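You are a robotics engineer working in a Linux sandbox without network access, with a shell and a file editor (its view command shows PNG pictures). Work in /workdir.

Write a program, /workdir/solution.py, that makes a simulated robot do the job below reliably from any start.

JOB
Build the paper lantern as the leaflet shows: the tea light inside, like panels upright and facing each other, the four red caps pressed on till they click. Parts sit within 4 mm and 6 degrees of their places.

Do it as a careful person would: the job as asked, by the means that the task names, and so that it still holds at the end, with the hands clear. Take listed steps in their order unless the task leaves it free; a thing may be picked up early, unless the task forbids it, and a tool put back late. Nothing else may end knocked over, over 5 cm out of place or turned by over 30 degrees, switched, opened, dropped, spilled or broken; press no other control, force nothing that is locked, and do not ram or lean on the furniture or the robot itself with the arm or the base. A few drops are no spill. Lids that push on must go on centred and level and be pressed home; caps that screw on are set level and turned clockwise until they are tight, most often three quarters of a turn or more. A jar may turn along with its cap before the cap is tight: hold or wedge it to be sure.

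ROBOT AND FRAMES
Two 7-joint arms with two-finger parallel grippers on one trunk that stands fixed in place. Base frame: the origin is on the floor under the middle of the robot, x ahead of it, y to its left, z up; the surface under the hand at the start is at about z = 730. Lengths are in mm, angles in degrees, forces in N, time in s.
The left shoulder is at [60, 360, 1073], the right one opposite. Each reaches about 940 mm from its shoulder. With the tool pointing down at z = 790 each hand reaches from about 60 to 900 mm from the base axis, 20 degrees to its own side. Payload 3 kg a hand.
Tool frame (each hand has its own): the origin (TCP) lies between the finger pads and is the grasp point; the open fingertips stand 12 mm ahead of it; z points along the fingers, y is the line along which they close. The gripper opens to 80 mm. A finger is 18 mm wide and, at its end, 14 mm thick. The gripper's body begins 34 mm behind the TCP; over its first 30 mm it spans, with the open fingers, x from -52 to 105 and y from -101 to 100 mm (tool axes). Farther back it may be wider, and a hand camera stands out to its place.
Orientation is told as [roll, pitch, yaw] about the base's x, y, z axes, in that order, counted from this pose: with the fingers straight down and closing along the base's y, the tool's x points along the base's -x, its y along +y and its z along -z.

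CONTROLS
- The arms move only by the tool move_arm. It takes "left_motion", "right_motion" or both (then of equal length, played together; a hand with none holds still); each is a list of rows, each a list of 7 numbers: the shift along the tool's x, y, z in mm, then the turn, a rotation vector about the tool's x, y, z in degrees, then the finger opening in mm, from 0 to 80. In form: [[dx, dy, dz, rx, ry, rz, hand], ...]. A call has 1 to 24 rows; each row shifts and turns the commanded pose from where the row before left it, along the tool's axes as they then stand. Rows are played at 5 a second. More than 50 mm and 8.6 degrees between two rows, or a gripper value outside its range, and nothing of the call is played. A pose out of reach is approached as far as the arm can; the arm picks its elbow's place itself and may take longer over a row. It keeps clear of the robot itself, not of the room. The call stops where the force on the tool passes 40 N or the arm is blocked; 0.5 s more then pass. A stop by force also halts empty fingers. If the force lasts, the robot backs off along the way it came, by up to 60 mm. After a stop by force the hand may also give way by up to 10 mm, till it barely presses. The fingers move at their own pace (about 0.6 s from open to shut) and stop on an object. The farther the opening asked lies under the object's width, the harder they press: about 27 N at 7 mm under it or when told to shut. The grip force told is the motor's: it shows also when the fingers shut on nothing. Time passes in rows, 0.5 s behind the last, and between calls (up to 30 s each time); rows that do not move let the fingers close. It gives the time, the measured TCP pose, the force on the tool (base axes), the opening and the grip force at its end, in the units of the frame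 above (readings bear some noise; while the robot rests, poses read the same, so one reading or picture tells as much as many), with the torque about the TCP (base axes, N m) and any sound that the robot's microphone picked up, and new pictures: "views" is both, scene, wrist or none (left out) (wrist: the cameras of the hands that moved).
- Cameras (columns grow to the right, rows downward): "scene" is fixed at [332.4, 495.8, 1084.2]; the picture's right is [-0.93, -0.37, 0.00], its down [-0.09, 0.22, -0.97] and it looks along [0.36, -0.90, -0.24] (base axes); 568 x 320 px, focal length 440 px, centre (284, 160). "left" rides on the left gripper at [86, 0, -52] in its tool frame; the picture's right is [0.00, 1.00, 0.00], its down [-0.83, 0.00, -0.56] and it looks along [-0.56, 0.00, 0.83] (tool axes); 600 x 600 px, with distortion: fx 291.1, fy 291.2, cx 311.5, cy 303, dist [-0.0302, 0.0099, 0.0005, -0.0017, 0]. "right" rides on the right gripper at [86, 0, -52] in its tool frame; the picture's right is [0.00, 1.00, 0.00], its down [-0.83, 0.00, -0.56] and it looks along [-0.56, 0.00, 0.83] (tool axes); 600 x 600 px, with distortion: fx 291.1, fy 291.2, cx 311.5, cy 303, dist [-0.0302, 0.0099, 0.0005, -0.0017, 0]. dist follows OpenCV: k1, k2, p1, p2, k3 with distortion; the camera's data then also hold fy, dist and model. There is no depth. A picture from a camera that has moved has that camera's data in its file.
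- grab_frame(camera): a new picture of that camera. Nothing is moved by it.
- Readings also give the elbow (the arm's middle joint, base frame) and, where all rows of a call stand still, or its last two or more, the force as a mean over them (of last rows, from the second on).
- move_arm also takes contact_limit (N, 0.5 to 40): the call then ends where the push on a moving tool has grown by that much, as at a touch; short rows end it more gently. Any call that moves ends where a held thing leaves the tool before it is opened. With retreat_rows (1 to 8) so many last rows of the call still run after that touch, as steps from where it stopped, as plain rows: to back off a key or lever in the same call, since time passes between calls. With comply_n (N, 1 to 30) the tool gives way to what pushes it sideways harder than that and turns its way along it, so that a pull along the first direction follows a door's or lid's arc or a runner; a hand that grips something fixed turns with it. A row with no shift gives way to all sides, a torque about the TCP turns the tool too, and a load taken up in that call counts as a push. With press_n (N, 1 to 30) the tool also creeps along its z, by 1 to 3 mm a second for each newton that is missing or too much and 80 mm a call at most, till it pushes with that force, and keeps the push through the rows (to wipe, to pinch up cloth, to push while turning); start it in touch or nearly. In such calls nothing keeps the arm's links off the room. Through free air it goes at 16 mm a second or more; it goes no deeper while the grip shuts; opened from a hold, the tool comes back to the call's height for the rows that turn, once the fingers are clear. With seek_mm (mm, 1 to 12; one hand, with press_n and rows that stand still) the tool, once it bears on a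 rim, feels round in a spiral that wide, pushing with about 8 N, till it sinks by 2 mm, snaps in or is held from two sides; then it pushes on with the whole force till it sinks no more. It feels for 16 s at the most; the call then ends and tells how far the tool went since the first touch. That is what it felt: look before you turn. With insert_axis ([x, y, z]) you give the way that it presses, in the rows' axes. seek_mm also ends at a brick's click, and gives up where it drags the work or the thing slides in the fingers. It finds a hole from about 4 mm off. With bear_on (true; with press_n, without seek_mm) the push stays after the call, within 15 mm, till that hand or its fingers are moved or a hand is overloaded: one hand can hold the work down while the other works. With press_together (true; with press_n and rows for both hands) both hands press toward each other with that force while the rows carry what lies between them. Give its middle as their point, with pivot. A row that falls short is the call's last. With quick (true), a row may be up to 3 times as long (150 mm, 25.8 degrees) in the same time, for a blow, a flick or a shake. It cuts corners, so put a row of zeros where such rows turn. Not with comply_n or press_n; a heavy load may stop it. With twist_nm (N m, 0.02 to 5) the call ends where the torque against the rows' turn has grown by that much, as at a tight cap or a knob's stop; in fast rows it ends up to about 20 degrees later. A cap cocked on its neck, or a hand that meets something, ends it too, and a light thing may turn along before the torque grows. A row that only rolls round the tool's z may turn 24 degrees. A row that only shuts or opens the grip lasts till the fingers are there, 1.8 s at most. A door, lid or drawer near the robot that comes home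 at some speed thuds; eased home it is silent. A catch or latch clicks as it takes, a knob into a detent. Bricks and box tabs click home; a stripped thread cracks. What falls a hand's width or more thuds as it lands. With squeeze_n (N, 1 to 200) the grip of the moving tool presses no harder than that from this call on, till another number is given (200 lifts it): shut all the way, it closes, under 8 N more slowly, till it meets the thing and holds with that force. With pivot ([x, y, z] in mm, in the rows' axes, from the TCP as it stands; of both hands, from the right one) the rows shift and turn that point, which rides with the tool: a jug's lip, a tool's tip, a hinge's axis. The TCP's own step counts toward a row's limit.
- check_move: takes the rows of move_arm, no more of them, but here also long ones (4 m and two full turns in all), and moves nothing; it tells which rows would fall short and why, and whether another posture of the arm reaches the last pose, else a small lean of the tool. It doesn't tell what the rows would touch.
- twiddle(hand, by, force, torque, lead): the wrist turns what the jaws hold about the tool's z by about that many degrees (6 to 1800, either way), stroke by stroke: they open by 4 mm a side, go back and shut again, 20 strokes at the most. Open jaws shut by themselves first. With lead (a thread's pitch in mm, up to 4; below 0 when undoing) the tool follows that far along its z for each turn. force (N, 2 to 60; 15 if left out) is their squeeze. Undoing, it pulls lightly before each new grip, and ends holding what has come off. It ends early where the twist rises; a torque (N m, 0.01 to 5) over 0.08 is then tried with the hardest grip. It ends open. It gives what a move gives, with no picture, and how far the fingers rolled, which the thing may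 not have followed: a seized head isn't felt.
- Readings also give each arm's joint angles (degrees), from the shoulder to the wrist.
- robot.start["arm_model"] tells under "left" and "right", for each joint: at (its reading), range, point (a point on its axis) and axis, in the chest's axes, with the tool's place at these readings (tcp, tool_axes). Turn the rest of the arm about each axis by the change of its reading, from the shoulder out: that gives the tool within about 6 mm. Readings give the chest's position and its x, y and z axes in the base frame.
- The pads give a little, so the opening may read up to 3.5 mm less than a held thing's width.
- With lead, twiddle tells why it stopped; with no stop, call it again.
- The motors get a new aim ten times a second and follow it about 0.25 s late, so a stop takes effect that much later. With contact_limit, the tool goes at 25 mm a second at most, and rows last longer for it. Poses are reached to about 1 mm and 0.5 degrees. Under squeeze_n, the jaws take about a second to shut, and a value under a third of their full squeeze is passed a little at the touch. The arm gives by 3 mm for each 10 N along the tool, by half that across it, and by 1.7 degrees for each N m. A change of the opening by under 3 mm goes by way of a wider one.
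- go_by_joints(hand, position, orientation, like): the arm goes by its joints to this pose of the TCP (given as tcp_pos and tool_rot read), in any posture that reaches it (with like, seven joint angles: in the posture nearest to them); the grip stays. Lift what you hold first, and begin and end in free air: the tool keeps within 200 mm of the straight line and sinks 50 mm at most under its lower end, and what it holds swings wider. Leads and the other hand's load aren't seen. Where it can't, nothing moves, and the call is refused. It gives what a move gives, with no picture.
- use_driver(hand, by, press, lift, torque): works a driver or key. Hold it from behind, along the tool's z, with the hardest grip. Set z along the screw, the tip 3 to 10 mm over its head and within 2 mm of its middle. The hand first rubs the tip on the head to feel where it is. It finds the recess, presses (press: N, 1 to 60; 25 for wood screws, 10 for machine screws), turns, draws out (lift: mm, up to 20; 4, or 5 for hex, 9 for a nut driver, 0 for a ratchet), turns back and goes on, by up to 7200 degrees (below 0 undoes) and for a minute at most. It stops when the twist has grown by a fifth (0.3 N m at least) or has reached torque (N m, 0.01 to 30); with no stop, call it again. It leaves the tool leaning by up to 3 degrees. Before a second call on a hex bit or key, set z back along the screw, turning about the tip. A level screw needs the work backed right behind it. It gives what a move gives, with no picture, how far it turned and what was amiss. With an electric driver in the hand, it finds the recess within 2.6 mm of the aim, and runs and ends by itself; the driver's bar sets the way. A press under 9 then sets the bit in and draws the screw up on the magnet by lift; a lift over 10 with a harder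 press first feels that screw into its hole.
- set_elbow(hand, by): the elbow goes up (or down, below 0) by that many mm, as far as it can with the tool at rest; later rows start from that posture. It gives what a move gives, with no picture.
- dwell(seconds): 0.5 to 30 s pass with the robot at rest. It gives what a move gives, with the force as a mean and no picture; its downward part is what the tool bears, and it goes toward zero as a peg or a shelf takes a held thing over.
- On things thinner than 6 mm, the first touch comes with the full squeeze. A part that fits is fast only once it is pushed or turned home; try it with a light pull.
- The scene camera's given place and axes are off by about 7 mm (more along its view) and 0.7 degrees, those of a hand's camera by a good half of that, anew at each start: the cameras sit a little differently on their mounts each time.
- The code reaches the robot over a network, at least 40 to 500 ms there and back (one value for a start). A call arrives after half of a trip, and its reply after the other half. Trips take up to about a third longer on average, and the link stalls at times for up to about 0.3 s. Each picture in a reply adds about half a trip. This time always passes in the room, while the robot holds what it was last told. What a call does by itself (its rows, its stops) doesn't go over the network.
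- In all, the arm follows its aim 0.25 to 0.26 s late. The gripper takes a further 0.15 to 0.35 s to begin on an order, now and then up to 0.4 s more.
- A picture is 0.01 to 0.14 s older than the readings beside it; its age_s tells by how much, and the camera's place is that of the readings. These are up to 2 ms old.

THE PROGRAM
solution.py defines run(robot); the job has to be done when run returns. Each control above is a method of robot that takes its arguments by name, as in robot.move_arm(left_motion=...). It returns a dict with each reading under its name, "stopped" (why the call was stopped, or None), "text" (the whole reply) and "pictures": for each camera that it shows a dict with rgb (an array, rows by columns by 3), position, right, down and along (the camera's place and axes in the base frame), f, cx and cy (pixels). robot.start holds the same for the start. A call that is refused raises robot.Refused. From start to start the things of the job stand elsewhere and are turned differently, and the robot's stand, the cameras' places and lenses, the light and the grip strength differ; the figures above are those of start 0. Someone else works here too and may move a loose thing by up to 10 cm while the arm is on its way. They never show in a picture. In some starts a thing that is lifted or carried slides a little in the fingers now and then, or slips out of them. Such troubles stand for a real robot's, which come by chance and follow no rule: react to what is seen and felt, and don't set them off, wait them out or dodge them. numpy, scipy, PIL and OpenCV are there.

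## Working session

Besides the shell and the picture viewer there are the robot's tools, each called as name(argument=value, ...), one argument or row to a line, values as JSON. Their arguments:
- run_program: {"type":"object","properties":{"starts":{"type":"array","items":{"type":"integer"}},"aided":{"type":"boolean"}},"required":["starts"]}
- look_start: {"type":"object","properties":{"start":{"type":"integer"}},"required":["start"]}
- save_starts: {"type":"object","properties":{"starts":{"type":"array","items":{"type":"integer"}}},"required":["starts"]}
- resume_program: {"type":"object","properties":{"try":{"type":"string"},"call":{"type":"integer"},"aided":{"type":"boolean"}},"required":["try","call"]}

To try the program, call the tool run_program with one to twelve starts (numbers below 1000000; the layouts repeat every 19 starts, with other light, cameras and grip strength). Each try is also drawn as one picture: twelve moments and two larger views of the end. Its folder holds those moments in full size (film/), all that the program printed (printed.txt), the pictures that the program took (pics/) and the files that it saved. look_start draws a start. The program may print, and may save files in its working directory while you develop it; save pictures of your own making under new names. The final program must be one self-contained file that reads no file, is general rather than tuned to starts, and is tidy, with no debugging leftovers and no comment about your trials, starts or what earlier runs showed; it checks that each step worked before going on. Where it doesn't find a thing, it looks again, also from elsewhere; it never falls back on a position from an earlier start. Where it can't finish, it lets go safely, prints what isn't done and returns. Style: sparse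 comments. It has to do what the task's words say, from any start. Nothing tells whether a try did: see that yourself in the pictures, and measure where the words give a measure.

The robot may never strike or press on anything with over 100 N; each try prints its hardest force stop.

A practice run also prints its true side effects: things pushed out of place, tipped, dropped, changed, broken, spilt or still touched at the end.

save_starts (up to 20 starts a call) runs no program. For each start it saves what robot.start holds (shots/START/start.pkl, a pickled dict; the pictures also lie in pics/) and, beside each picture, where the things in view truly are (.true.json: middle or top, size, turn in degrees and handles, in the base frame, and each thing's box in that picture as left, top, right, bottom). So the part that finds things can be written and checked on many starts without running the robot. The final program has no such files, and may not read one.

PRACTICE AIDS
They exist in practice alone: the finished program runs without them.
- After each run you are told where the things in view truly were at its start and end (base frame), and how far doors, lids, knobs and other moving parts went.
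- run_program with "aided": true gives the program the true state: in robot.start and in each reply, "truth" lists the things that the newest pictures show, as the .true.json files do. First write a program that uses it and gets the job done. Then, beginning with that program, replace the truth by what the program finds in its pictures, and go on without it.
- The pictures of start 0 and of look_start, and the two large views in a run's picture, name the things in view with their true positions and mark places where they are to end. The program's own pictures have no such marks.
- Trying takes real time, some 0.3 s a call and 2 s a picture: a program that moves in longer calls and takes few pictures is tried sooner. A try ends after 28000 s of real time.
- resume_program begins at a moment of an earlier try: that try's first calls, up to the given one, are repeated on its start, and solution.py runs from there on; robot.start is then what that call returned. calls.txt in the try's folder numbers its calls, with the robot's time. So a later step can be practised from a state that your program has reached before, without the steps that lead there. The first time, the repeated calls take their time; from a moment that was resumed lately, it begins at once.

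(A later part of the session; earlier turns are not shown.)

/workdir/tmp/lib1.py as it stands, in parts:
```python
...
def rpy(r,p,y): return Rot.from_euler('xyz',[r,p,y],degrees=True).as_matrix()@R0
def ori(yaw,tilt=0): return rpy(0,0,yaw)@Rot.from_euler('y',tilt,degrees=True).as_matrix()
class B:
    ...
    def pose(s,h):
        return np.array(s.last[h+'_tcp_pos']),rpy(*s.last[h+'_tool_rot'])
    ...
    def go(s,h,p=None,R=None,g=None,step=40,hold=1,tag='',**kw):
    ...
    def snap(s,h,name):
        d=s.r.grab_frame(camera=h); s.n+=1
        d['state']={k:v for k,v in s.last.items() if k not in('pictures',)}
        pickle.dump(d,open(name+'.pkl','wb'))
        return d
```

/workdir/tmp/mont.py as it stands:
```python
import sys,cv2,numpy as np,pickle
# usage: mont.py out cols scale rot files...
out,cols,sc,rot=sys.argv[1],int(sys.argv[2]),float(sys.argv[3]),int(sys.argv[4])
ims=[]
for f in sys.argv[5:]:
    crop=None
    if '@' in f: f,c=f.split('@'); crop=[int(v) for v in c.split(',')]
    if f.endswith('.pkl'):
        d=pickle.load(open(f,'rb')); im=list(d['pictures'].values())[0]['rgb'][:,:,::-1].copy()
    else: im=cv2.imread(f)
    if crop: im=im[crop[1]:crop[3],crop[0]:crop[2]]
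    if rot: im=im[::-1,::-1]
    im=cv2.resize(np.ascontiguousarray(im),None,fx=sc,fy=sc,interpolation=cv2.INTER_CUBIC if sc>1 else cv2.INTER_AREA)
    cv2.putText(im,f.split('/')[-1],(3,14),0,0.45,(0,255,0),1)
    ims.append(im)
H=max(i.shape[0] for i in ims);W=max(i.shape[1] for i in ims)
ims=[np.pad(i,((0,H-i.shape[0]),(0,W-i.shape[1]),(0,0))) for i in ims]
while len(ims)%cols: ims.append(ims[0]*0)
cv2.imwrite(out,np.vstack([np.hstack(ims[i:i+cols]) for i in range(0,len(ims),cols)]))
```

run_program(
  starts=[1],
  aided=true,
)

```text
start 1: the program ran to its end; ended at 385 s after 253 calls; force stops 4, the hardest at 50 N; side effects: none; picture: runs/004_start1/film.png
truly, at the start (base frame, mm): battery tea light middle [518.0, -354.0, 757.0], turned 106.0 degrees; lantern post middle [597.0, -35.0, 813.0], turned -90.0 degrees; lantern post middle [649.0, -35.0, 813.0], turned -90.0 degrees; lantern post middle [701.0, -35.0, 813.0], turned -90.0 degrees; lantern post middle [753.0, -35.0, 813.0], turned -90.0 degrees; red blossom paper panel middle [581.0, 85.0, 793.0], turned -90.0 degrees; red blossom paper panel middle [697.0, 85.0, 793.0], turned -90.0 degrees; blue wave paper panel middle [639.0, 85.0, 793.0], turned -90.0 degrees; blue wave paper panel middle [755.0, 85.0, 793.0], turned -90.0 degrees; lantern top frame middle [675.0, -440.0, 755.0], turned -90.0 degrees; red lantern cap middle [577.0, -223.0, 748.0], turned 44.0 degrees; red lantern cap middle [443.0, -156.0, 739.0], turned 17.0 degrees; red lantern cap middle [597.0, -168.0, 748.0], turned -22.0 degrees; red lantern cap middle [594.0, -349.0, 748.0], turned 144.0 degrees; lantern base middle [705.0, -180.0, 755.0], turned -90.0 degrees
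truly, at the end (base frame, mm): battery tea light middle [704.0, -179.0, 783.0], turned 104.0 degrees; lantern post middle [758.0, -232.0, 819.0], turned -90.0 degrees; lantern post middle [684.0, -114.0, 775.0], turned -98.0 degrees; lantern post middle [700.0, -232.0, 816.0], turned -90.0 degrees; lantern post middle [657.0, -26.0, 769.0], turned 122.0 degrees; red blossom paper panel middle [795.0, -110.0, 762.0], turned 176.0 degrees; red blossom paper panel middle [568.0, -154.0, 754.0], turned -103.0 degrees; blue wave paper panel middle [423.0, -402.0, 732.0], turned -37.0 degrees; blue wave paper panel middle [697.0, -166.0, 800.0], turned 173.0 degrees; lantern top frame middle [676.0, -437.0, 755.0], turned -90.0 degrees; red lantern cap middle [583.0, -202.0, 750.0], turned 15.0 degrees; red lantern cap middle [601.0, -232.0, 748.0], turned -73.0 degrees; red lantern cap middle [664.0, -290.0, 748.0], turned 152.0 degrees; lantern base middle [705.0, -180.0, 755.0], turned -90.0 degrees; lantern board middle [772.0, -180.0, 744.0], turned -90.0 degrees; lantern leaflet middle [938.0, -180.0, 872.0], turned -90.0 degrees
4] err [-2.9 -0.1 -1.5] [ 0.   0.1 -0.2] F [-0.4, -0.2, 0.6] gap 39.7  {'stops so far': '3, the hardest at 45 N'}
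233  r 359.1 [ 587.  -167.   799.4] err [-2.1 -0.1 -1.4] [ 0.   0.1 -0.2] F [-0.9, -0.7, 1.0] gap 39.7  {'stops so far': '3, the hardest at 45 N'}
235  r 361.4 [ 597.  -167.   754.4] err [-3.6  2.1 19.9] [-1.4  0.  -0.8] F [-1.5, -0.1, 5.1] gap 39.7 stopped in row 5 (right hand): the force on the tool passed its limit at 50 N (the readings are from after the stop); the commanded pose is now the measured one {'stops so far': '4, the hardest at 50 N', 'stopped in row 5 (right hand)': 'the force on the tool passed its limit at 50 N (the readings are from after the stop); the commanded pose is now the measured one'}
236  r 363.6 [ 593.4 -164.9  774.3] err [0.3 1.6 2.4] [ 0.2 -0.1  0.2] F [-1.0, 1.7, 9.7] gap 0.0  {'stops so far': '4, the hardest at 50 N'}
238  r 366.2 [ 577.  -167.   939.4] err [-0.5 -1.8 -1.6] [ 0.2 -0.   0.1] F [0.0, -0.1, 0.6] gap 0.0  {'stops so far': '4, the hardest at 50 N'}
240  r 368.3 [ 653.2 -127.   943.4] err [-0.4 -1.9 -1.2] [ 0.2 -0.   0.1] F [-1.6, 0.1, -0.9] gap 0.0  {'stops so far': '4, the hardest at 50 N'}
241  r 369.5 [ 653.2 -127.   912.4] err [ 1.  -0.1  0.2] [ 0.2 -0.   0.1] F [-0.3, -0.9, -0.2] gap 0.0  {'stops so far': '4, the hardest at 50 N'}
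243 cap on r 373.5 [ 653.2 -127.   895.4] err [-0.5 -1.2 -1.1] [ 0.2 -0.   0.1] F [-0.1, -0.5, -0.9] gap 0.0  {'stops so far': '4, the hardest at 50 N'}
245 cap press r 375.9 [ 653.2 -127.   890.4] err [-0.4 -1.3 -1. ] [ 0.2 -0.   0.1] F [0.5, 1.1, -1.3] gap 0.0  {'stops so far': '4, the hardest at 50 N'}
t_joint angles: [22.1, 24.5, -0.6, 118.1, -15.6, 24.7, 35.6]
right_elbow: [249.2, -281.4, 1322.5]
right joints allow a turn about the tool's z of: [130.0, -270.0]
chest position: [-0.0, -0.0, 1072.8]
chest axes: [[1.0, 0.0, 0.0], [0.0, 1.0, 0.0], [0.0, 0.0, 1.0]]
stops so far: 4, the hardest at 50 N
247  r 378.4 [ 653.2 -127.   890.4] err [-0.4 -1.3 -0.9] [ 0.2 -0.   0.1] F [0.1, -0.2, -0.1] gap 40.1  {'stops so far': '4, the hardest at 50 N'}
248  r 379.9 [ 653.2 -127.   963.4] err [-0.4 -3.3 -2.2] [ 0.2 -0.1  0.1] F [-0.2, 1.0, 0.8] gap 40.1  {'stops so far': '4, the hardest at 50 N'}
250  r 381.8 [ 645.2 -179.   995.4] err [ 0.6 -4.2 -0.3] [0.4 0.  0. ] F [0.5, 0.2, -0.3] gap 79.9  {'stops so far': '4, the hardest at 50 N'}
252  r 384.2 [ 545.2 -179.   915.4] err [-0.  -1.  -0.2] [0.4 0.  0. ] F [0.4, 0.0, 0.6] gap 79.9  {'stops so far': '4, the hardest at 50 N'}
```

```bash
cd /workdir; grep -E " in | on |press|start|relay|click|gap [0-9]\.|sound" runs/004_start1/printed.txt | cut -c1-260 | head -70
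```

```text
4  r 6.2 [ 518 -353  753] err [ 0.5  0.  -1.5] [-0.   0.7  0.1] F [0.2, -0.3, 0.6] gap 59.7 stopped in row 3 (right hand): the force on the tool passed its limit at 40 N (the readings are from after the stop); the commanded pose is now the measured one {'stops
12 tea in r 17.2 [ 705.2 -179.   775.4] err [-0.4 -0.7  9.1] [ 0.  -0.1  0. ] F [-0.3, -0.3, 0.0] gap 36.0 stopped in row 6 (right hand): the force on the tool changed by as much as was asked; the commanded pose now lies on the row's line, as far along as the 
28 post in r 42.4 [ 757.2 -231.   860.4] err [0.2 0.5 3.3] [-0.1  0.1 -0.1] F [-2.8, -1.7, 5.5] gap 19.7  {'stops so far': '1, the hardest at 40 N'}
44 post in r 65.3 [ 757.2 -127.   860.4] err [ 1.4  0.6 22.3] [-0.1 -0.1 -0.1] F [-0.4, -0.1, -1.2] gap 19.6 stopped in row 8 (right hand): the force on the tool changed by as much as was asked; the commanded pose now lies on the row's line, as far along as th
60 post in r 87.7 [ 653.2 -231.   860.4] err [-0.1 -0.2 21. ] [ 0.1 -0.1  0.1] F [0.2, -0.5, -0.4] gap 19.7 stopped in row 8 (right hand): the force on the tool changed by as much as was asked; the commanded pose now lies on the row's line, as far along as the
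76 post in r 109.7 [ 653.2 -127.   860.4] err [ 1.4  0.7 37.3] [ 0.2 -0.4  0. ] F [0.4, 0.1, 2.9] gap 19.8 stopped in row 4 (right hand): the force on the tool changed by as much as was asked; the commanded pose now lies on the row's line, as far along as the 
84  r 121.8 [580.2  86.  838.4] err [-2.6 -1.1  1.6] [-0.3  0.   0. ] F [3.1, -0.4, 0.4] gap 3.4  {'stops so far': '1, the hardest at 40 N'}
86  r 124.3 [580.2  86.  868.4] err [-1.9  0.1 -0.5] [-0.3  0.4 -0.1] F [-1.1, -0.5, -0.7] gap 3.4  {'stops so far': '1, the hardest at 40 N'}
87  r 126.1 [ 580.2   86.  1010.4] err [-0.4 -0.7  1. ] [-0.4  0.4 -0.1] F [-0.6, 0.4, -0.2] gap 3.4  {'stops so far': '1, the hardest at 40 N'}
89  r 129.3 [ 757.2 -179.  1010.4] err [ 0.1 -0.7 -1.1] [-0.4  0.4 -0.1] F [-0.7, -0.2, 0.5] gap 3.4  {'stops so far': '1, the hardest at 40 N'}
90  r 130.5 [ 757.2 -179.   980.4] err [ 0.1 -2.4 -1.5] [-0.4  0.4 -0.1] F [-0.4, 0.9, 0.7] gap 3.4  {'stops so far': '1, the hardest at 40 N'}
92 pan start r 133.1 [ 757.2 -179.   955.4] err [-0.8 -0.5 20.8] [-0.4  0.4 -0.1] F [0.0, 0.1, 0.7] gap 3.4 stopped in row 6 (right hand): the force on the tool changed by as much as was asked; the commanded pose now lies on the row's line, as far along as the
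93 pan in r 134.4 [ 757.2 -179.   861.4] err [-2.000e-01 -1.000e-01  1.142e+02] [ 0.   0.1 -0. ] F [0.1, -0.2, 0.6] gap 3.4 stopped in row 3 (right hand): the force on the tool changed by as much as was asked; the commanded pose now lies on the row's line, as 
101  r 145.4 [696.2  86.  838.4] err [-1.9  0.9  1.8] [ 0.1 -0.2 -0.1] F [0.3, 0.6, 0.2] gap 3.5  {'stops so far': '1, the hardest at 40 N'}
103  r 148.0 [696.2  86.  868.4] err [-1.4 -0.3  1.5] [ 0.1 -0.1 -0.2] F [0.0, 0.5, 0.0] gap 3.5  {'stops so far': '1, the hardest at 40 N'}
104  r 149.8 [ 696.2   86.  1010.4] err [-0.   0.2  1.5] [ 0.1 -0.1 -0.2] F [1.3, 0.4, 0.3] gap 3.5  {'stops so far': '1, the hardest at 40 N'}
106  r 152.7 [ 653.2 -179.  1010.4] err [-0.4  1.1 -0.4] [ 0.1 -0.1 -0.2] F [0.1, 0.2, 0.6] gap 3.5  {'stops so far': '1, the hardest at 40 N'}
107  r 154.0 [ 653.2 -179.   980.4] err [-2.8  0.1 -0.5] [ 0.1 -0.1 -0.2] F [0.3, 0.2, -0.3] gap 3.5  {'stops so far': '1, the hardest at 40 N'}
109 pan start r 158.1 [ 653.2 -179.   955.4] err [-0.  -0.1  1.2] [ 0.1 -0.1 -0.2] F [-0.8, -0.1, -0.4] gap 3.5  {'stops so far': '1, the hardest at 40 N'}
110 pan in r 162.2 [ 653.2 -179.   861.4] err [-0.4 -0.7 24.6] [ 0.1 -0.1 -0.2] F [-0.6, 0.0, 1.3] gap 3.5 stopped in row 16 (right hand): the force on the tool changed by as much as was asked; the commanded pose now lies on the row's line, as far along as the
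118  r 173.3 [638.2  86.  838.4] err [-2.2  1.   1.1] [ 0.1 -0.3  0.1] F [2.5, -0.3, 0.8] gap 3.3  {'stops so far': '1, the hardest at 40 N'}
120  r 175.8 [638.2  86.  868.4] err [-1.9  0.8  0. ] [0.1 0.  0.2] F [0.4, 0.0, -0.5] gap 3.3  {'stops so far': '1, the hardest at 40 N'}
121  r 177.7 [ 638.2   86.  1010.4] err [-1.6 -1.  -1.4] [0.1 0.  0.2] F [0.7, 1.1, -0.2] gap 3.3  {'stops so far': '1, the hardest at 40 N'}
123  r 181.6 [ 705.2 -231.  1010.4] err [ 0.1  1.7 -0.7] [-0.   0.1  0.4] F [0.2, -0.5, 0.3] gap 3.3  {'stops so far': '1, the hardest at 40 N'}
124  r 182.9 [ 705.2 -231.   980.4] err [ 0.1  1.9 -1.1] [-0.   0.1  0.4] F [-0.5, -0.4, -0.9] gap 3.3  {'stops so far': '1, the hardest at 40 N'}
126 pan start r 187.1 [ 705.2 -231.   955.4] err [0.5 0.9 3.7] [ 0.2 -0.4  0.5] F [-1.0, -0.7, 0.9] gap 3.3 stopped in row 14 (right hand): the force on the tool changed by as much as was asked; the commanded pose now lies on the row's line, as far along as th
127 pan in r 188.5 [ 705.2 -231.   861.4] err [ 0.9  1.3 96.9] [ 0.  -0.4 -0. ] F [-0.9, 0.3, 2.4] gap 3.3 stopped in row 3 (right hand): the force on the tool changed by as much as was asked; the commanded pose now lies on the row's line, as far along as the 
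136  l 202.8 [754.2  86.  838.4] err [-1.8 -0.4 -0.5] [-0.1 -0.1  0.1] F [0.8, 0.7, 0.0] gap 3.5  {'stops so far': '1, the hardest at 40 N'}
138  l 205.4 [754.2  86.  865.4] err [ 0.1 -0.7 -0.1] [-0.1  0.1  0.2] F [0.1, 0.3, -0.4] gap 3.5  {'stops so far': '1, the hardest at 40 N'}
139  l 207.0 [638.2  86.  865.4] err [0.2 0.8 0.1] [-0.1  0.1  0.3] F [0.6, -0.7, -0.8] gap 3.5  {'stops so far': '1, the hardest at 40 N'}
141 relay in l 211.5 [638.2  86.  835.4] err [ 0.1 -1.3  2.6] [-0.   0.1  0.2] F [-1.3, 1.2, 4.0] gap 3.5  {'stops so far': '1, the hardest at 40 N'}
148  r 227.1 [638.2  86.  838.4] err [-1.6 -1.9 -2.5] [-0.2  0.1 -0.1] F [2.1, -0.7, 0.5] gap 3.4  {'stops so far': '1, the hardest at 40 N'}
150  r 229.7 [638.2  86.  868.4] err [-0.4 -1.5 -0.7] [-0.2  0.3 -0.2] F [0.0, 0.3, 0.1] gap 3.5  {'stops so far': '1, the hardest at 40 N'}
151  r 231.6 [ 638.2   86.  1010.4] err [-0.5  0.3  0.3] [-0.2  0.3 -0.2] F [-0.5, 0.1, -0.1] gap 3.5  {'stops so far': '1, the hardest at 40 N'}
153  r 235.5 [ 705.2 -127.  1010.4] err [ 0.6 -0.3  0. ] [-0.2  0.5  0.1] F [0.3, 0.6, -0.6] gap 3.5  {'stops so far': '1, the hardest at 40 N'}
154  r 236.7 [ 705.2 -127.   980.4] err [-0.2 -1.7  1. ] [-0.3  0.5  0.2] F [-0.3, -0.4, 0.5] gap 3.5  {'stops so far': '1, the hardest at 40 N'}
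156 pan start r 240.9 [ 705.2 -127.   955.4] err [ 0.1 -0.1 -0.6] [-0.2  0.5  0.2] F [-0.9, -0.3, 0.5] gap 3.5  {'stops so far': '1, the hardest at 40 N'}
157 pan in r 245.1 [ 705.2 -127.   861.4] err [-0.4 -1.1 20.9] [-0.3  0.5  0.2] F [0.2, -0.5, 0.2] gap 3.5 stopped in row 17 (right hand): the force on the tool changed by as much as was asked; the commanded pose now lies on the row's line, as far along as the
166  r 257.9 [ 675.4 -385.6  763.9] err [-1.1  1.1  0.6] [ 0.2 -0.1 -0.3] F [0.5, 0.0, 0.8] gap 28.9 stopped in row 1 (right hand): the force on the tool passed its limit at 40 N (the readings are from after the stop); the commanded pose is now the measured on
168  r 260.5 [ 675.4 -385.6  929.4] err [-1.5  0.3  0.1] [ 0.  -0.  -0.1] F [-1.0, 1.1, 0.0] gap 0.0  {'stops so far': '2, the hardest at 40 N'}
170  r 263.4 [ 705.2 -126.   930.4] err [-0.1 -0.3  0.2] [ 0.  -0.  -0.1] F [0.6, 0.5, -0.4] gap 0.0  {'stops so far': '2, the hardest at 40 N'}
171  r 264.6 [ 705.2 -126.   910.4] err [-0.1 -0.3 -1.1] [ 0.   0.1 -0.1] F [0.9, 0.0, -0.7] gap 0.0  {'stops so far': '2, the hardest at 40 N'}
173 frame on r 268.7 [ 705.2 -126.   884.4] err [ 0.5 -0.3 -2. ] [ 0.   0.1 -0.1] F [-0.3, 0.0, 0.5] gap 0.0  {'stops so far': '2, the hardest at 40 N'}
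182  r 282.6 [ 594.  -348.   754.4] err [-0.5 -1.1 -2.1] [-0.3 -0.1 -0.3] F [-0.2, -0.1, 0.1] gap 0.0  {'stops so far': '2, the hardest at 40 N'}
184  r 285.2 [ 574.  -348.   939.4] err [ 0.6  0.5 -1. ] [-0.2  0.  -0.2] F [0.0, -0.1, -0.2] gap 0.0  {'stops so far': '2, the hardest at 40 N'}
186  r 288.0 [ 757.2 -231.   943.4] err [-1.5 -1.5 -0.3] [-0.2  0.1 -0.2] F [-0.6, 0.1, -0.5] gap 0.0  {'stops so far': '2, the hardest at 40 N'}
187  r 289.3 [ 757.2 -231.   912.4] err [-1.2 -1.8 -1.2] [-0.2  0.1 -0.2] F [0.9, 0.4, -0.3] gap 0.0  {'stops so far': '2, the hardest at 40 N'}
189 cap on r 292.6 [ 757.2 -231.   895.4] err [1.2 0.2 9.8] [-0.1 -0.2 -0.2] F [-0.2, -0.3, 0.3] gap 0.0 stopped in row 10 (right hand): the force on the tool changed by as much as was asked; the commanded pose now lies on the row's line, as far along as the t
191 cap press r 296.1 [ 757.2 -231.   890.4] err [ 2.2  0.1 14.2] [ 0.1 -0.9  0. ] F [-1.3, -0.3, 23.6] gap 0.0  {'stops so far': '2, the hardest at 40 N'}
199  r 308.3 [ 577.  -222.   754.4] err [-2.1  0.8 17.1] [1.  0.  0.5] F [-1.5, -0.3, 4.8] gap 40.3 stopped in row 5 (right hand): the force on the tool passed its limit at 45 N (the readings are from after the stop); the commanded pose is now the measured one
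200  r 310.8 [ 574.9 -221.2  771.5] err [0.1 0.  0.2] [-0.1 -0.3 -0.1] F [-0.2, -0.5, 6.2] gap 0.0  {'stops so far': '3, the hardest at 45 N'}
202  r 313.3 [ 557.  -222.   939.4] err [-2.5 -1.  -0.9] [-0.2 -0.1 -0.2] F [0.4, 0.2, 0.6] gap 0.0  {'stops so far': '3, the hardest at 45 N'}
204  r 316.1 [ 757.2 -127.   943.4] err [ 0.1  0.  -1.8] [-0.2 -0.  -0.2] F [-0.6, -0.6, 0.3] gap 0.0  {'stops so far': '3, the hardest at 45 N'}
205  r 317.3 [ 757.2 -127.   912.4] err [-0.1  0.  -1.5] [-0.2 -0.1 -0.2] F [0.8, 0.3, -0.7] gap 0.0  {'stops so far': '3, the hardest at 45 N'}
207 cap on r 321.2 [ 757.2 -127.   895.4] err [-0.8  0.  -2.1] [-0.2 -0.1 -0.2] F [0.4, -0.1, 0.1] gap 0.0  {'stops so far': '3, the hardest at 45 N'}
209 cap press r 323.6 [ 757.2 -127.   890.4] err [-0.5 -0.4 -1.4] [-0.2 -0.1 -0.2] F [-0.1, -0.2, 0.5] gap 0.0  {'stops so far': '3, the hardest at 45 N'}
225 cap on r 348.4 [ 653.2 -231.   895.4] err [-1.1  0.2 -1.2] [-0.2 -0.   0.1] F [-0.2, 0.0, -0.1] gap 16.7  {'stops so far': '3, the hardest at 45 N'}
227 cap press r 350.8 [ 653.2 -231.   890.4] err [-1.2 -0.9 -0.9] [-0.2 -0.   0.1] F [0.3, 0.2, 0.3] gap 16.7  {'stops so far': '3, the hardest at 45 N'}
235  r 361.4 [ 597.  -167.   754.4] err [-3.6  2.1 19.9] [-1.4  0.  -0.8] F [-1.5, -0.1, 5.1] gap 39.7 stopped in row 5 (right hand): the force on the tool passed its limit at 50 N (the readings are from after the stop); the commanded pose is now the measured 
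236  r 363.6 [ 593.4 -164.9  774.3] err [0.3 1.6 2.4] [ 0.2 -0.1  0.2] F [-1.0, 1.7, 9.7] gap 0.0  {'stops so far': '4, the hardest at 50 N'}
238  r 366.2 [ 577.  -167.   939.4] err [-0.5 -1.8 -1.6] [ 0.2 -0.   0.1] F [0.0, -0.1, 0.6] gap 0.0  {'stops so far': '4, the hardest at 50 N'}
240  r 368.3 [ 653.2 -127.   943.4] err [-0.4 -1.9 -1.2] [ 0.2 -0.   0.1] F [-1.6, 0.1, -0.9] gap 0.0  {'stops so far': '4, the hardest at 50 N'}
241  r 369.5 [ 653.2 -127.   912.4] err [ 1.  -0.1  0.2] [ 0.2 -0.   0.1] F [-0.3, -0.9, -0.2] gap 0.0  {'stops so far': '4, the hardest at 50 N'}
243 cap on r 373.5 [ 653.2 -127.   895.4] err [-0.5 -1.2 -1.1] [ 0.2 -0.   0.1] F [-0.1, -0.5, -0.9] gap 0.0  {'stops so far': '4, the hardest at 50 N'}
245 cap press r 375.9 [ 653.2 -127.   890.4] err [-0.4 -1.3 -1. ] [ 0.2 -0.   0.1] F [0.5, 1.1, -1.3] gap 0.0  {'stops so far': '4, the hardest at 50 N'}
```

```bash
cd /workdir; sed -E "s/\{'stops so far.*//; s/stopped in row ([0-9]+) \(right hand\): the force on the tool/STOP\1/; s/; the commanded pose.*//" runs/004_start1/printed.txt | head -44 | cut -c1-150; grep -m1 "tea in" runs/004_start1/printed.txt; R=runs/004_start1; python3 tmp/mont.py tmp/a.png 4 1.1 1 $R/{tea2,tea3,tea5,post0_3,post1_3,post1_4,post2_3,post2_4}.pkl@100,150,500,560
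```

```text
1  l 1.9 [ 450  300 1050] err [-0.4 -0.3  0. ] [-0.1 -0.   0.1] F [-0.5, 0.1, 0.1] gap 79.9  
2  r 4.1 [ 518 -353  830] err [-1.2  0.6  0.5] [-0.   0.1  0.1] F [0.5, -0.1, 0.2] gap 79.9  
4  r 6.2 [ 518 -353  753] err [ 0.5  0.  -1.5] [-0.   0.7  0.1] F [0.2, -0.3, 0.6] gap 59.7 STOP3 passed its limit at 40 N (the readings are from afte
5  r 8.4 [ 518.5 -353.   751.5] err [ 0.1 -0.1  0. ] [ 0.  -0.1  0. ] F [0.1, 0.0, -0.6] gap 36.3  
7  r 10.4 [ 518 -353  830] err [ 1.   0.6 -0.5] [ 0.  -0.1  0. ] F [-0.1, -0.2, 0.6] gap 36.3  
9  r 13.4 [ 705.2 -179.   815.4] err [0.4 0.  1.9] [ 0.  -0.1  0. ] F [0.0, -0.2, -0.3] gap 36.0  
10  r 14.6 [ 705.2 -179.   790.4] err [-0.2 -0.6  1.4] [ 0.  -0.1  0. ] F [-0.1, -0.3, -0.4] gap 36.0  
12 tea in r 17.2 [ 705.2 -179.   775.4] err [-0.4 -0.7  9.1] [ 0.  -0.1  0. ] F [-0.3, -0.3, 0.0] gap 36.0 STOP6 changed by as much as was asked
14  r 19.7 [ 704.8 -179.7  784.5] err [0. 0. 0.] [ 0.   0.  -0.1] F [-0.2, -0.3, 0.0] gap 55.1  
15  r 21.8 [ 705.2 -179.   955.4] err [-0.9 -1.6  1.3] [0. 0. 0.] F [1.0, -0.7, 0.2] gap 55.1  
17  r 24.4 [597.2 -34.  935.4] err [0.9 1.4 0.5] [ 0.   0.2 -0.1] F [-0.6, -0.5, 0.1] gap 40.4  
19  r 26.3 [597.2 -34.  857.4] err [-0.1  0.5  0.4] [-0.1  0.  -0.1] F [-0.1, 0.0, 0.0] gap 40.4  
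20  r 28.6 [597.2 -34.  857.4] err [-0.1  0.5  0.4] [-0.1 -0.1 -0.1] F [-0.1, -0.2, 0.0] gap 19.7  
22  r 31.2 [597.2 -34.  887.4] err [ 0.2  0.7 -0.2] [-0.  -0.1 -0.1] F [0.7, -0.2, -1.0] gap 19.7  
23  r 33.0 [ 597.2  -34.  1020.4] err [-0.6  1.2  0.7] [-0.  -0.1 -0.1] F [0.5, 0.1, -0.6] gap 19.7  
25  r 35.9 [ 757.2 -231.  1020.4] err [-0.9  1.6 -1.3] [-0.1 -0.1 -0.1] F [0.2, -0.1, -0.3] gap 19.6  
26  r 37.8 [ 757.2 -231.   889.4] err [ 1.1 -0.5 -2.6] [-0.1 -0.1 -0.1] F [-0.3, 0.2, -0.4] gap 19.7  
28 post in r 42.4 [ 757.2 -231.   860.4] err [0.2 0.5 3.3] [-0.1  0.1 -0.1] F [-2.8, -1.7, 5.5] gap 19.7  
30  r 45.4 [ 757.2 -231.   860.4] err [0.1 0.5 3.3] [-0.1  0.  -0.1] F [0.3, -0.1, -0.6] gap 40.0  
31  r 46.8 [ 757.2 -231.   935.4] err [ 0.2  0.1 -1. ] [-0.1 -0.1 -0.1] F [-0.5, -0.2, 0.4] gap 40.0  
33  r 49.7 [649.2 -34.  935.4] err [-0.6  1.1 -1. ] [-0.1  0.  -0.1] F [-0.9, 0.1, -0.6] gap 40.0  
35  r 51.6 [649.2 -34.  857.4] err [-1.9 -0.2 -0.4] [-0.1  0.  -0.1] F [0.3, 0.6, -0.4] gap 40.0  
36  r 53.9 [649.2 -34.  857.4] err [-1.9 -0.3 -0.1] [-0.1  0.  -0.1] F [0.2, 0.9, -0.2] gap 19.6  
38  r 56.4 [649.2 -34.  887.4] err [0.9 0.8 0.7] [-0.1 -0.1 -0.1] F [0.0, -0.3, -0.2] gap 19.6  
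39  r 58.2 [ 649.2  -34.  1020.4] err [-0.   0.6  0.8] [-0.1  0.  -0.1] F [0.4, -0.2, -0.2] gap 19.6  
41  r 60.5 [ 757.2 -127.  1020.4] err [1.1 0.8 1.1] [-0.1  0.  -0.1] F [-0.5, 0.1, -0.5] gap 19.6  
42  r 62.4 [ 757.2 -127.   889.4] err [-0.   0.2  0.6] [-0.1  0.  -0.1] F [0.4, -0.3, -0.5] gap 19.6  
44 post in r 65.3 [ 757.2 -127.   860.4] err [ 1.4  0.6 22.3] [-0.1 -0.1 -0.1] F [-0.4, -0.1, -1.2] gap 19.6 STOP8 changed by as much as was asked
46  r 67.8 [ 758.5 -126.4  882.7] err [0.  0.1 0. ] [0. 0. 0.] F [0.6, 0.4, 0.0] gap 39.8  
47  r 69.3 [ 757.2 -127.   935.4] err [ 0.4 -0.9 -0.7] [0. 0. 0.] F [0.0, 0.1, 0.0] gap 39.8  
49  r 71.4 [701.2 -34.  935.4] err [ 1.1 -2.3 -1.7] [-0.1 -0.1 -0.1] F [-0.7, 0.7, -0.5] gap 39.8  
51  r 73.3 [701.2 -34.  857.4] err [ 1.8 -2.3 -1.6] [-0.1  0.  -0.1] F [-0.2, 0.1, 0.5] gap 39.8  
52  r 75.5 [701.2 -34.  857.4] err [ 2.  -1.8 -1.2] [-0.1 -0.1 -0.1] F [0.0, -0.3, -0.1] gap 19.8  
54  r 78.1 [701.2 -34.  887.4] err [-0.  -0.4  0.3] [-0.1 -0.1 -0.1] F [-0.1, 0.8, 0.5] gap 19.7  
55  r 80.0 [ 701.2  -34.  1020.4] err [-1.5  0.8 -0.5] [-0.1  0.  -0.1] F [0.4, 0.6, -0.2] gap 19.7  
57  r 82.9 [ 653.2 -231.  1020.4] err [-2.8  0.4 -0.3] [ 0.1 -0.1  0. ] F [-0.6, 0.0, -0.5] gap 19.7  
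58  r 84.8 [ 653.2 -231.   889.4] err [-0.9 -1.8  1. ] [ 0.1 -0.1  0. ] F [0.5, -0.3, 1.0] gap 19.7  
60 post in r 87.7 [ 653.2 -231.   860.4] err [-0.1 -0.2 21. ] [ 0.1 -0.1  0.1] F [0.2, -0.5, -0.4] gap 19.7 STOP8 changed by as much as was asked
62  r 90.2 [ 653.  -231.2  881.4] err [-0.9  0.9  0.1] [-0.   0.1 -0.1] F [-0.4, -0.1, -0.4] gap 39.5  
63  r 91.7 [ 653.2 -231.   935.4] err [ 0.9  0.3 -1.3] [ 0.  -0.  -0.1] F [0.7, 0.3, 0.4] gap 39.5  
65  r 94.4 [753.2 -34.  935.4] err [-0.2 -0.9 -3.8] [-0.1  0.2  0. ] F [-0.5, -0.3, -0.8] gap 39.5  
67  r 96.3 [753.2 -34.  857.4] err [-1.  -2.4 -3. ] [0.  0.2 0. ] F [0.9, -0.3, -0.5] gap 39.5  
68  r 98.7 [753.2 -34.  857.4] err [-0.9 -2.  -3.7] [0.  0.2 0. ] F [0.0, 0.0, 0.5] gap 19.9  
70  r 101.3 [753.2 -34.  887.4] err [-0.1  0.1 -0.6] [0.  0.2 0. ] F [0.4, 0.4, 0.4] gap 19.8  
12 tea in r 17.2 [ 705.2 -179.   775.4] err [-0.4 -0.7  9.1] [ 0.  -0.1  0. ] F [-0.3, -0.3, 0.0] gap 36.0 stopped in row 6 (right hand): the force on the tool changed by as much as was asked; the commanded pose now lies on the row's line, as far along as the tool got {'stops so far': '1, the hardest at 40 N', 'stopped in row 6 (right hand)': "the force on the tool changed by as much as was asked; the commanded pose now lies on the row's line, as far along as the tool got"}
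```

View /workdir/tmp/a.png

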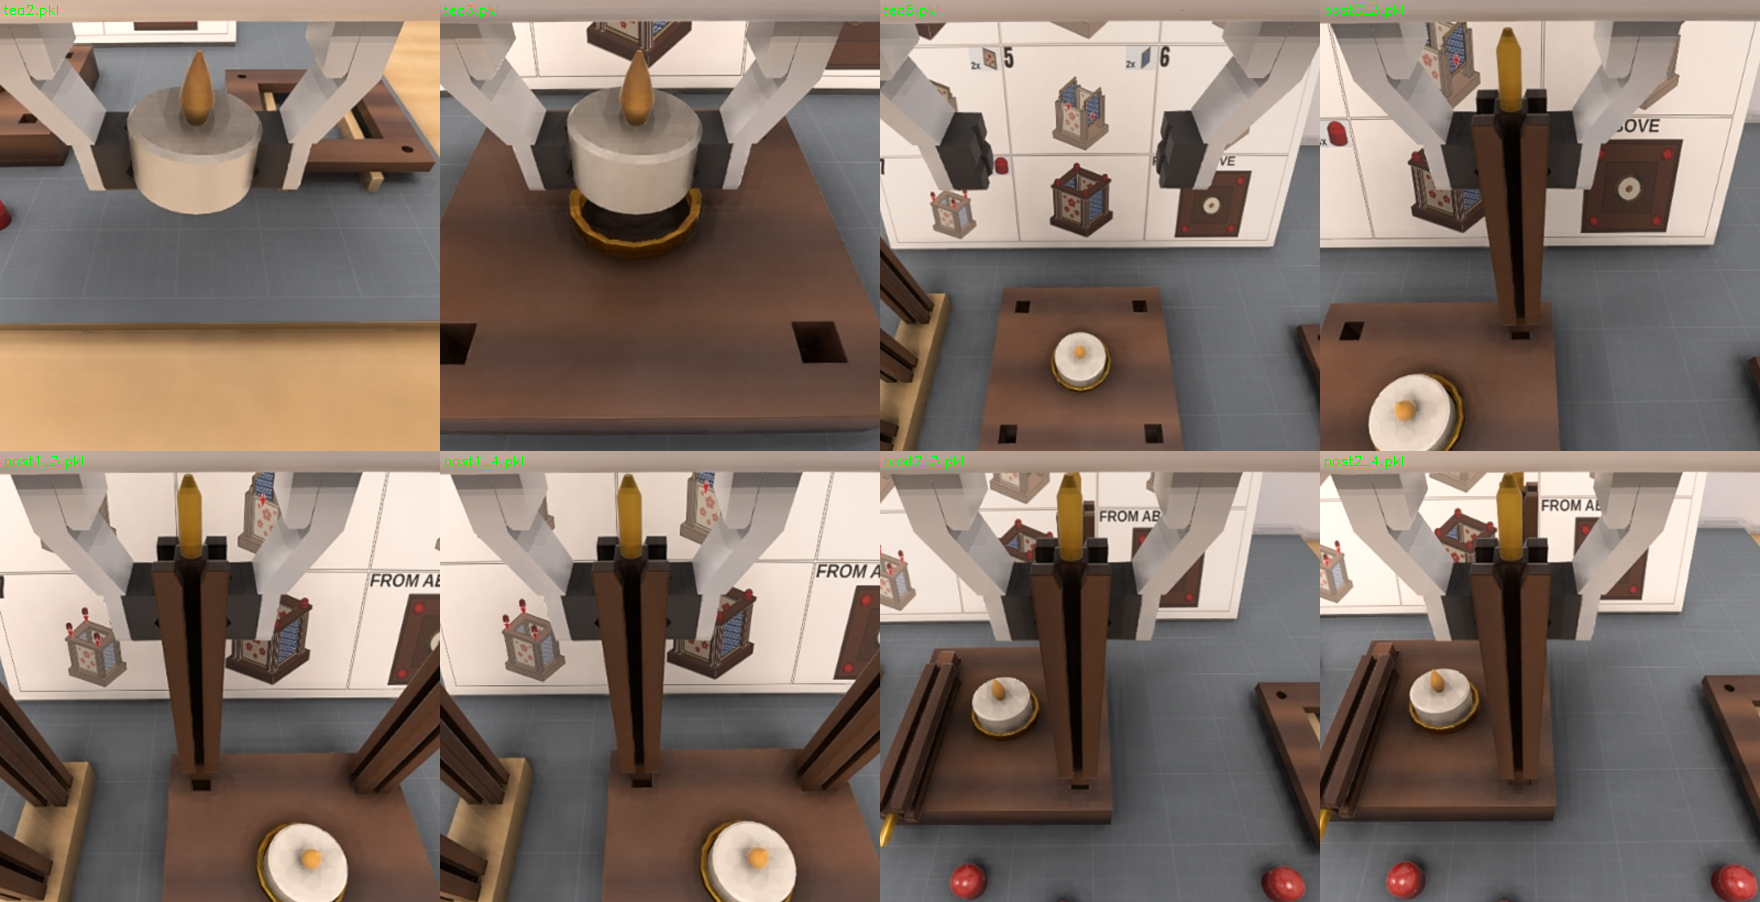

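```bash
cd /workdir; cat tmp/lib1.py > solution.py; cat >> solution.py <<'E'
V=lambda *a:np.array(a,float)
def fine(b,h,p,R,tol=0.25,n=6,gain=1.0):
    errs=[]
    for i in range(n):
        e=p-b.pose(h)[0]; errs.append(round(float(np.linalg.norm(e)),1))
        if np.linalg.norm(e)<tol: break
        row=[*map(float,b.cmd[h][1].T@e*gain),0,0,0,b.g[h]]
        b.last=b.r.move_arm(**{h+'_motion':[row]}); b.cmd[h]=(b.cmd[h][0]+e*gain,b.cmd[h][1])
    return errs
def noise(robot,b):
    h='right'; rng=np.random.default_rng(0)
    modes={'1x4':([[0,0,4,0,0,0,80]],{}),'4x1':([[0,0,1,0,0,0,80]]*4,{}),'cl1x4':([[0,0,4,0,0,0,80]],dict(contact_limit=5)),
      'comply':([[0,0,2,0,0,0,80]]*2,dict(comply_n=2)),'1x2':([[0,0,2,0,0,0,80]],{}),'1x15':([[0,0,15,0,0,0,80]],{}),'press':([[0,0,0,0,0,0,80]],dict(press_n=1))}
    for rep in range(6):
        for k,(rows,kw) in modes.items():
            if k=='press' and rep>1: continue
            p=V(720,-200,950)+rng.uniform(-40,40,3)
            b.cmd[h]=b.pose(h); b.go(h,p,ori(0)); er=fine(b,h,p,ori(0),0.35,gain=1 if rep%2 else .7)
            p0=b.pose(h)[0]; t=b.last['t']; b.last=robot.move_arm(right_motion=rows,**kw); d=b.pose(h)[0]-p0; t=b.last['t']-t
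            b.last=robot.dwell(seconds=0.5)
            print('N',k,rep,er,d.round(1),(b.pose(h)[0]-p0).round(1),round(t,1))
def hull(robot,b):
    h='right'
    b.go(h,[450,-600,900],ori(0),g=20)
    for tilt in [0,-15,-25,-35,-45,25,35,45,55,65,75]:
        R=ori(90,tilt)
        b.go(h,[470,-620,850],R); b.go(h,[470,-620,790 if abs(tilt)<40 else 815],R)
        b.go(h,[470,-620,725],R,step=3,contact_limit=3)
        print('H',tilt,R[:,2].round(2),b.pose(h)[0],b.last[h+'_wrist_force'],b.last[h+'_wrist_torque'],b.last['stopped'])
        b.go(h,[470,-620,850],R)
    b.go(h,[470,-100,1000],ori(0))
    b.go('left',[470,300,950],ori(-90,0)); b.go('left',[470,220,1000],ori(-90,-50)); b.snap('left','h0')
    b.go('left',[470,220,1000],ori(-90,50)) if 0 else None
    b.go(h,[470,-50,1000],ori(0)); b.snap('left','h1')
    b.go(h,[470,-50,1000],ori(90)); b.snap('left','h2')
    b.go(h,[470,-50,1000],ori(-90)); b.snap('left','h3')
def survey(robot,b):
    h='right'
    b.go('left',[450,330,1080],ori(0))
    b.go(h,[560,-230,1080],rpy(0,12,0)); d=b.snap(h,'s0')
    O=[t for t in d['truth'] if t['name']=='lantern base'][0]['centre']; O=V(O[0],O[1],765.4)
    for k,(p,r) in enumerate([((-10,-10,170),(0,10,0)),((0,-20,160),(0,0,90)),((0,0,170),(0,0,-80)),((-50,-30,90),(0,-5,0))]):
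        if k==3: b.go(h,O+V(-50,-30,170),rpy(*r))
        b.go(h,O+p,rpy(*r),hold=2); b.snap(h,'c%d'%k)
    b.go(h,O+V(-50,-30,220),ori(0))
    b.go(h,O+V(-90,150,215),ori(0)); b.snap(h,'r0')
    b.go(h,O+V(-60,180,215),ori(90)); b.snap(h,'r1')
    b.go(h,O+V(-50,-250,150),ori(0)); b.snap(h,'f0')
    b.go(h,[430,-420,1050],ori(0))
    b.go('left',O+V(-130,220,215),ori(-45),hold=2); b.snap('left','l0')
    b.go('left',O+V(-150,110,200),ori(-20),hold=2); b.snap('left','l1')
def run(robot):
    b=B(robot)
    survey(robot,b)
    x=robot.start['right_tcp_pos'][0]
    b.go('left',[450,330,1080],ori(0))
    if abs(x-573.4)<1: noise(robot,b)
    if abs(x-553.5)<1: hull(robot,b)
E
```

```text
(no output)
```

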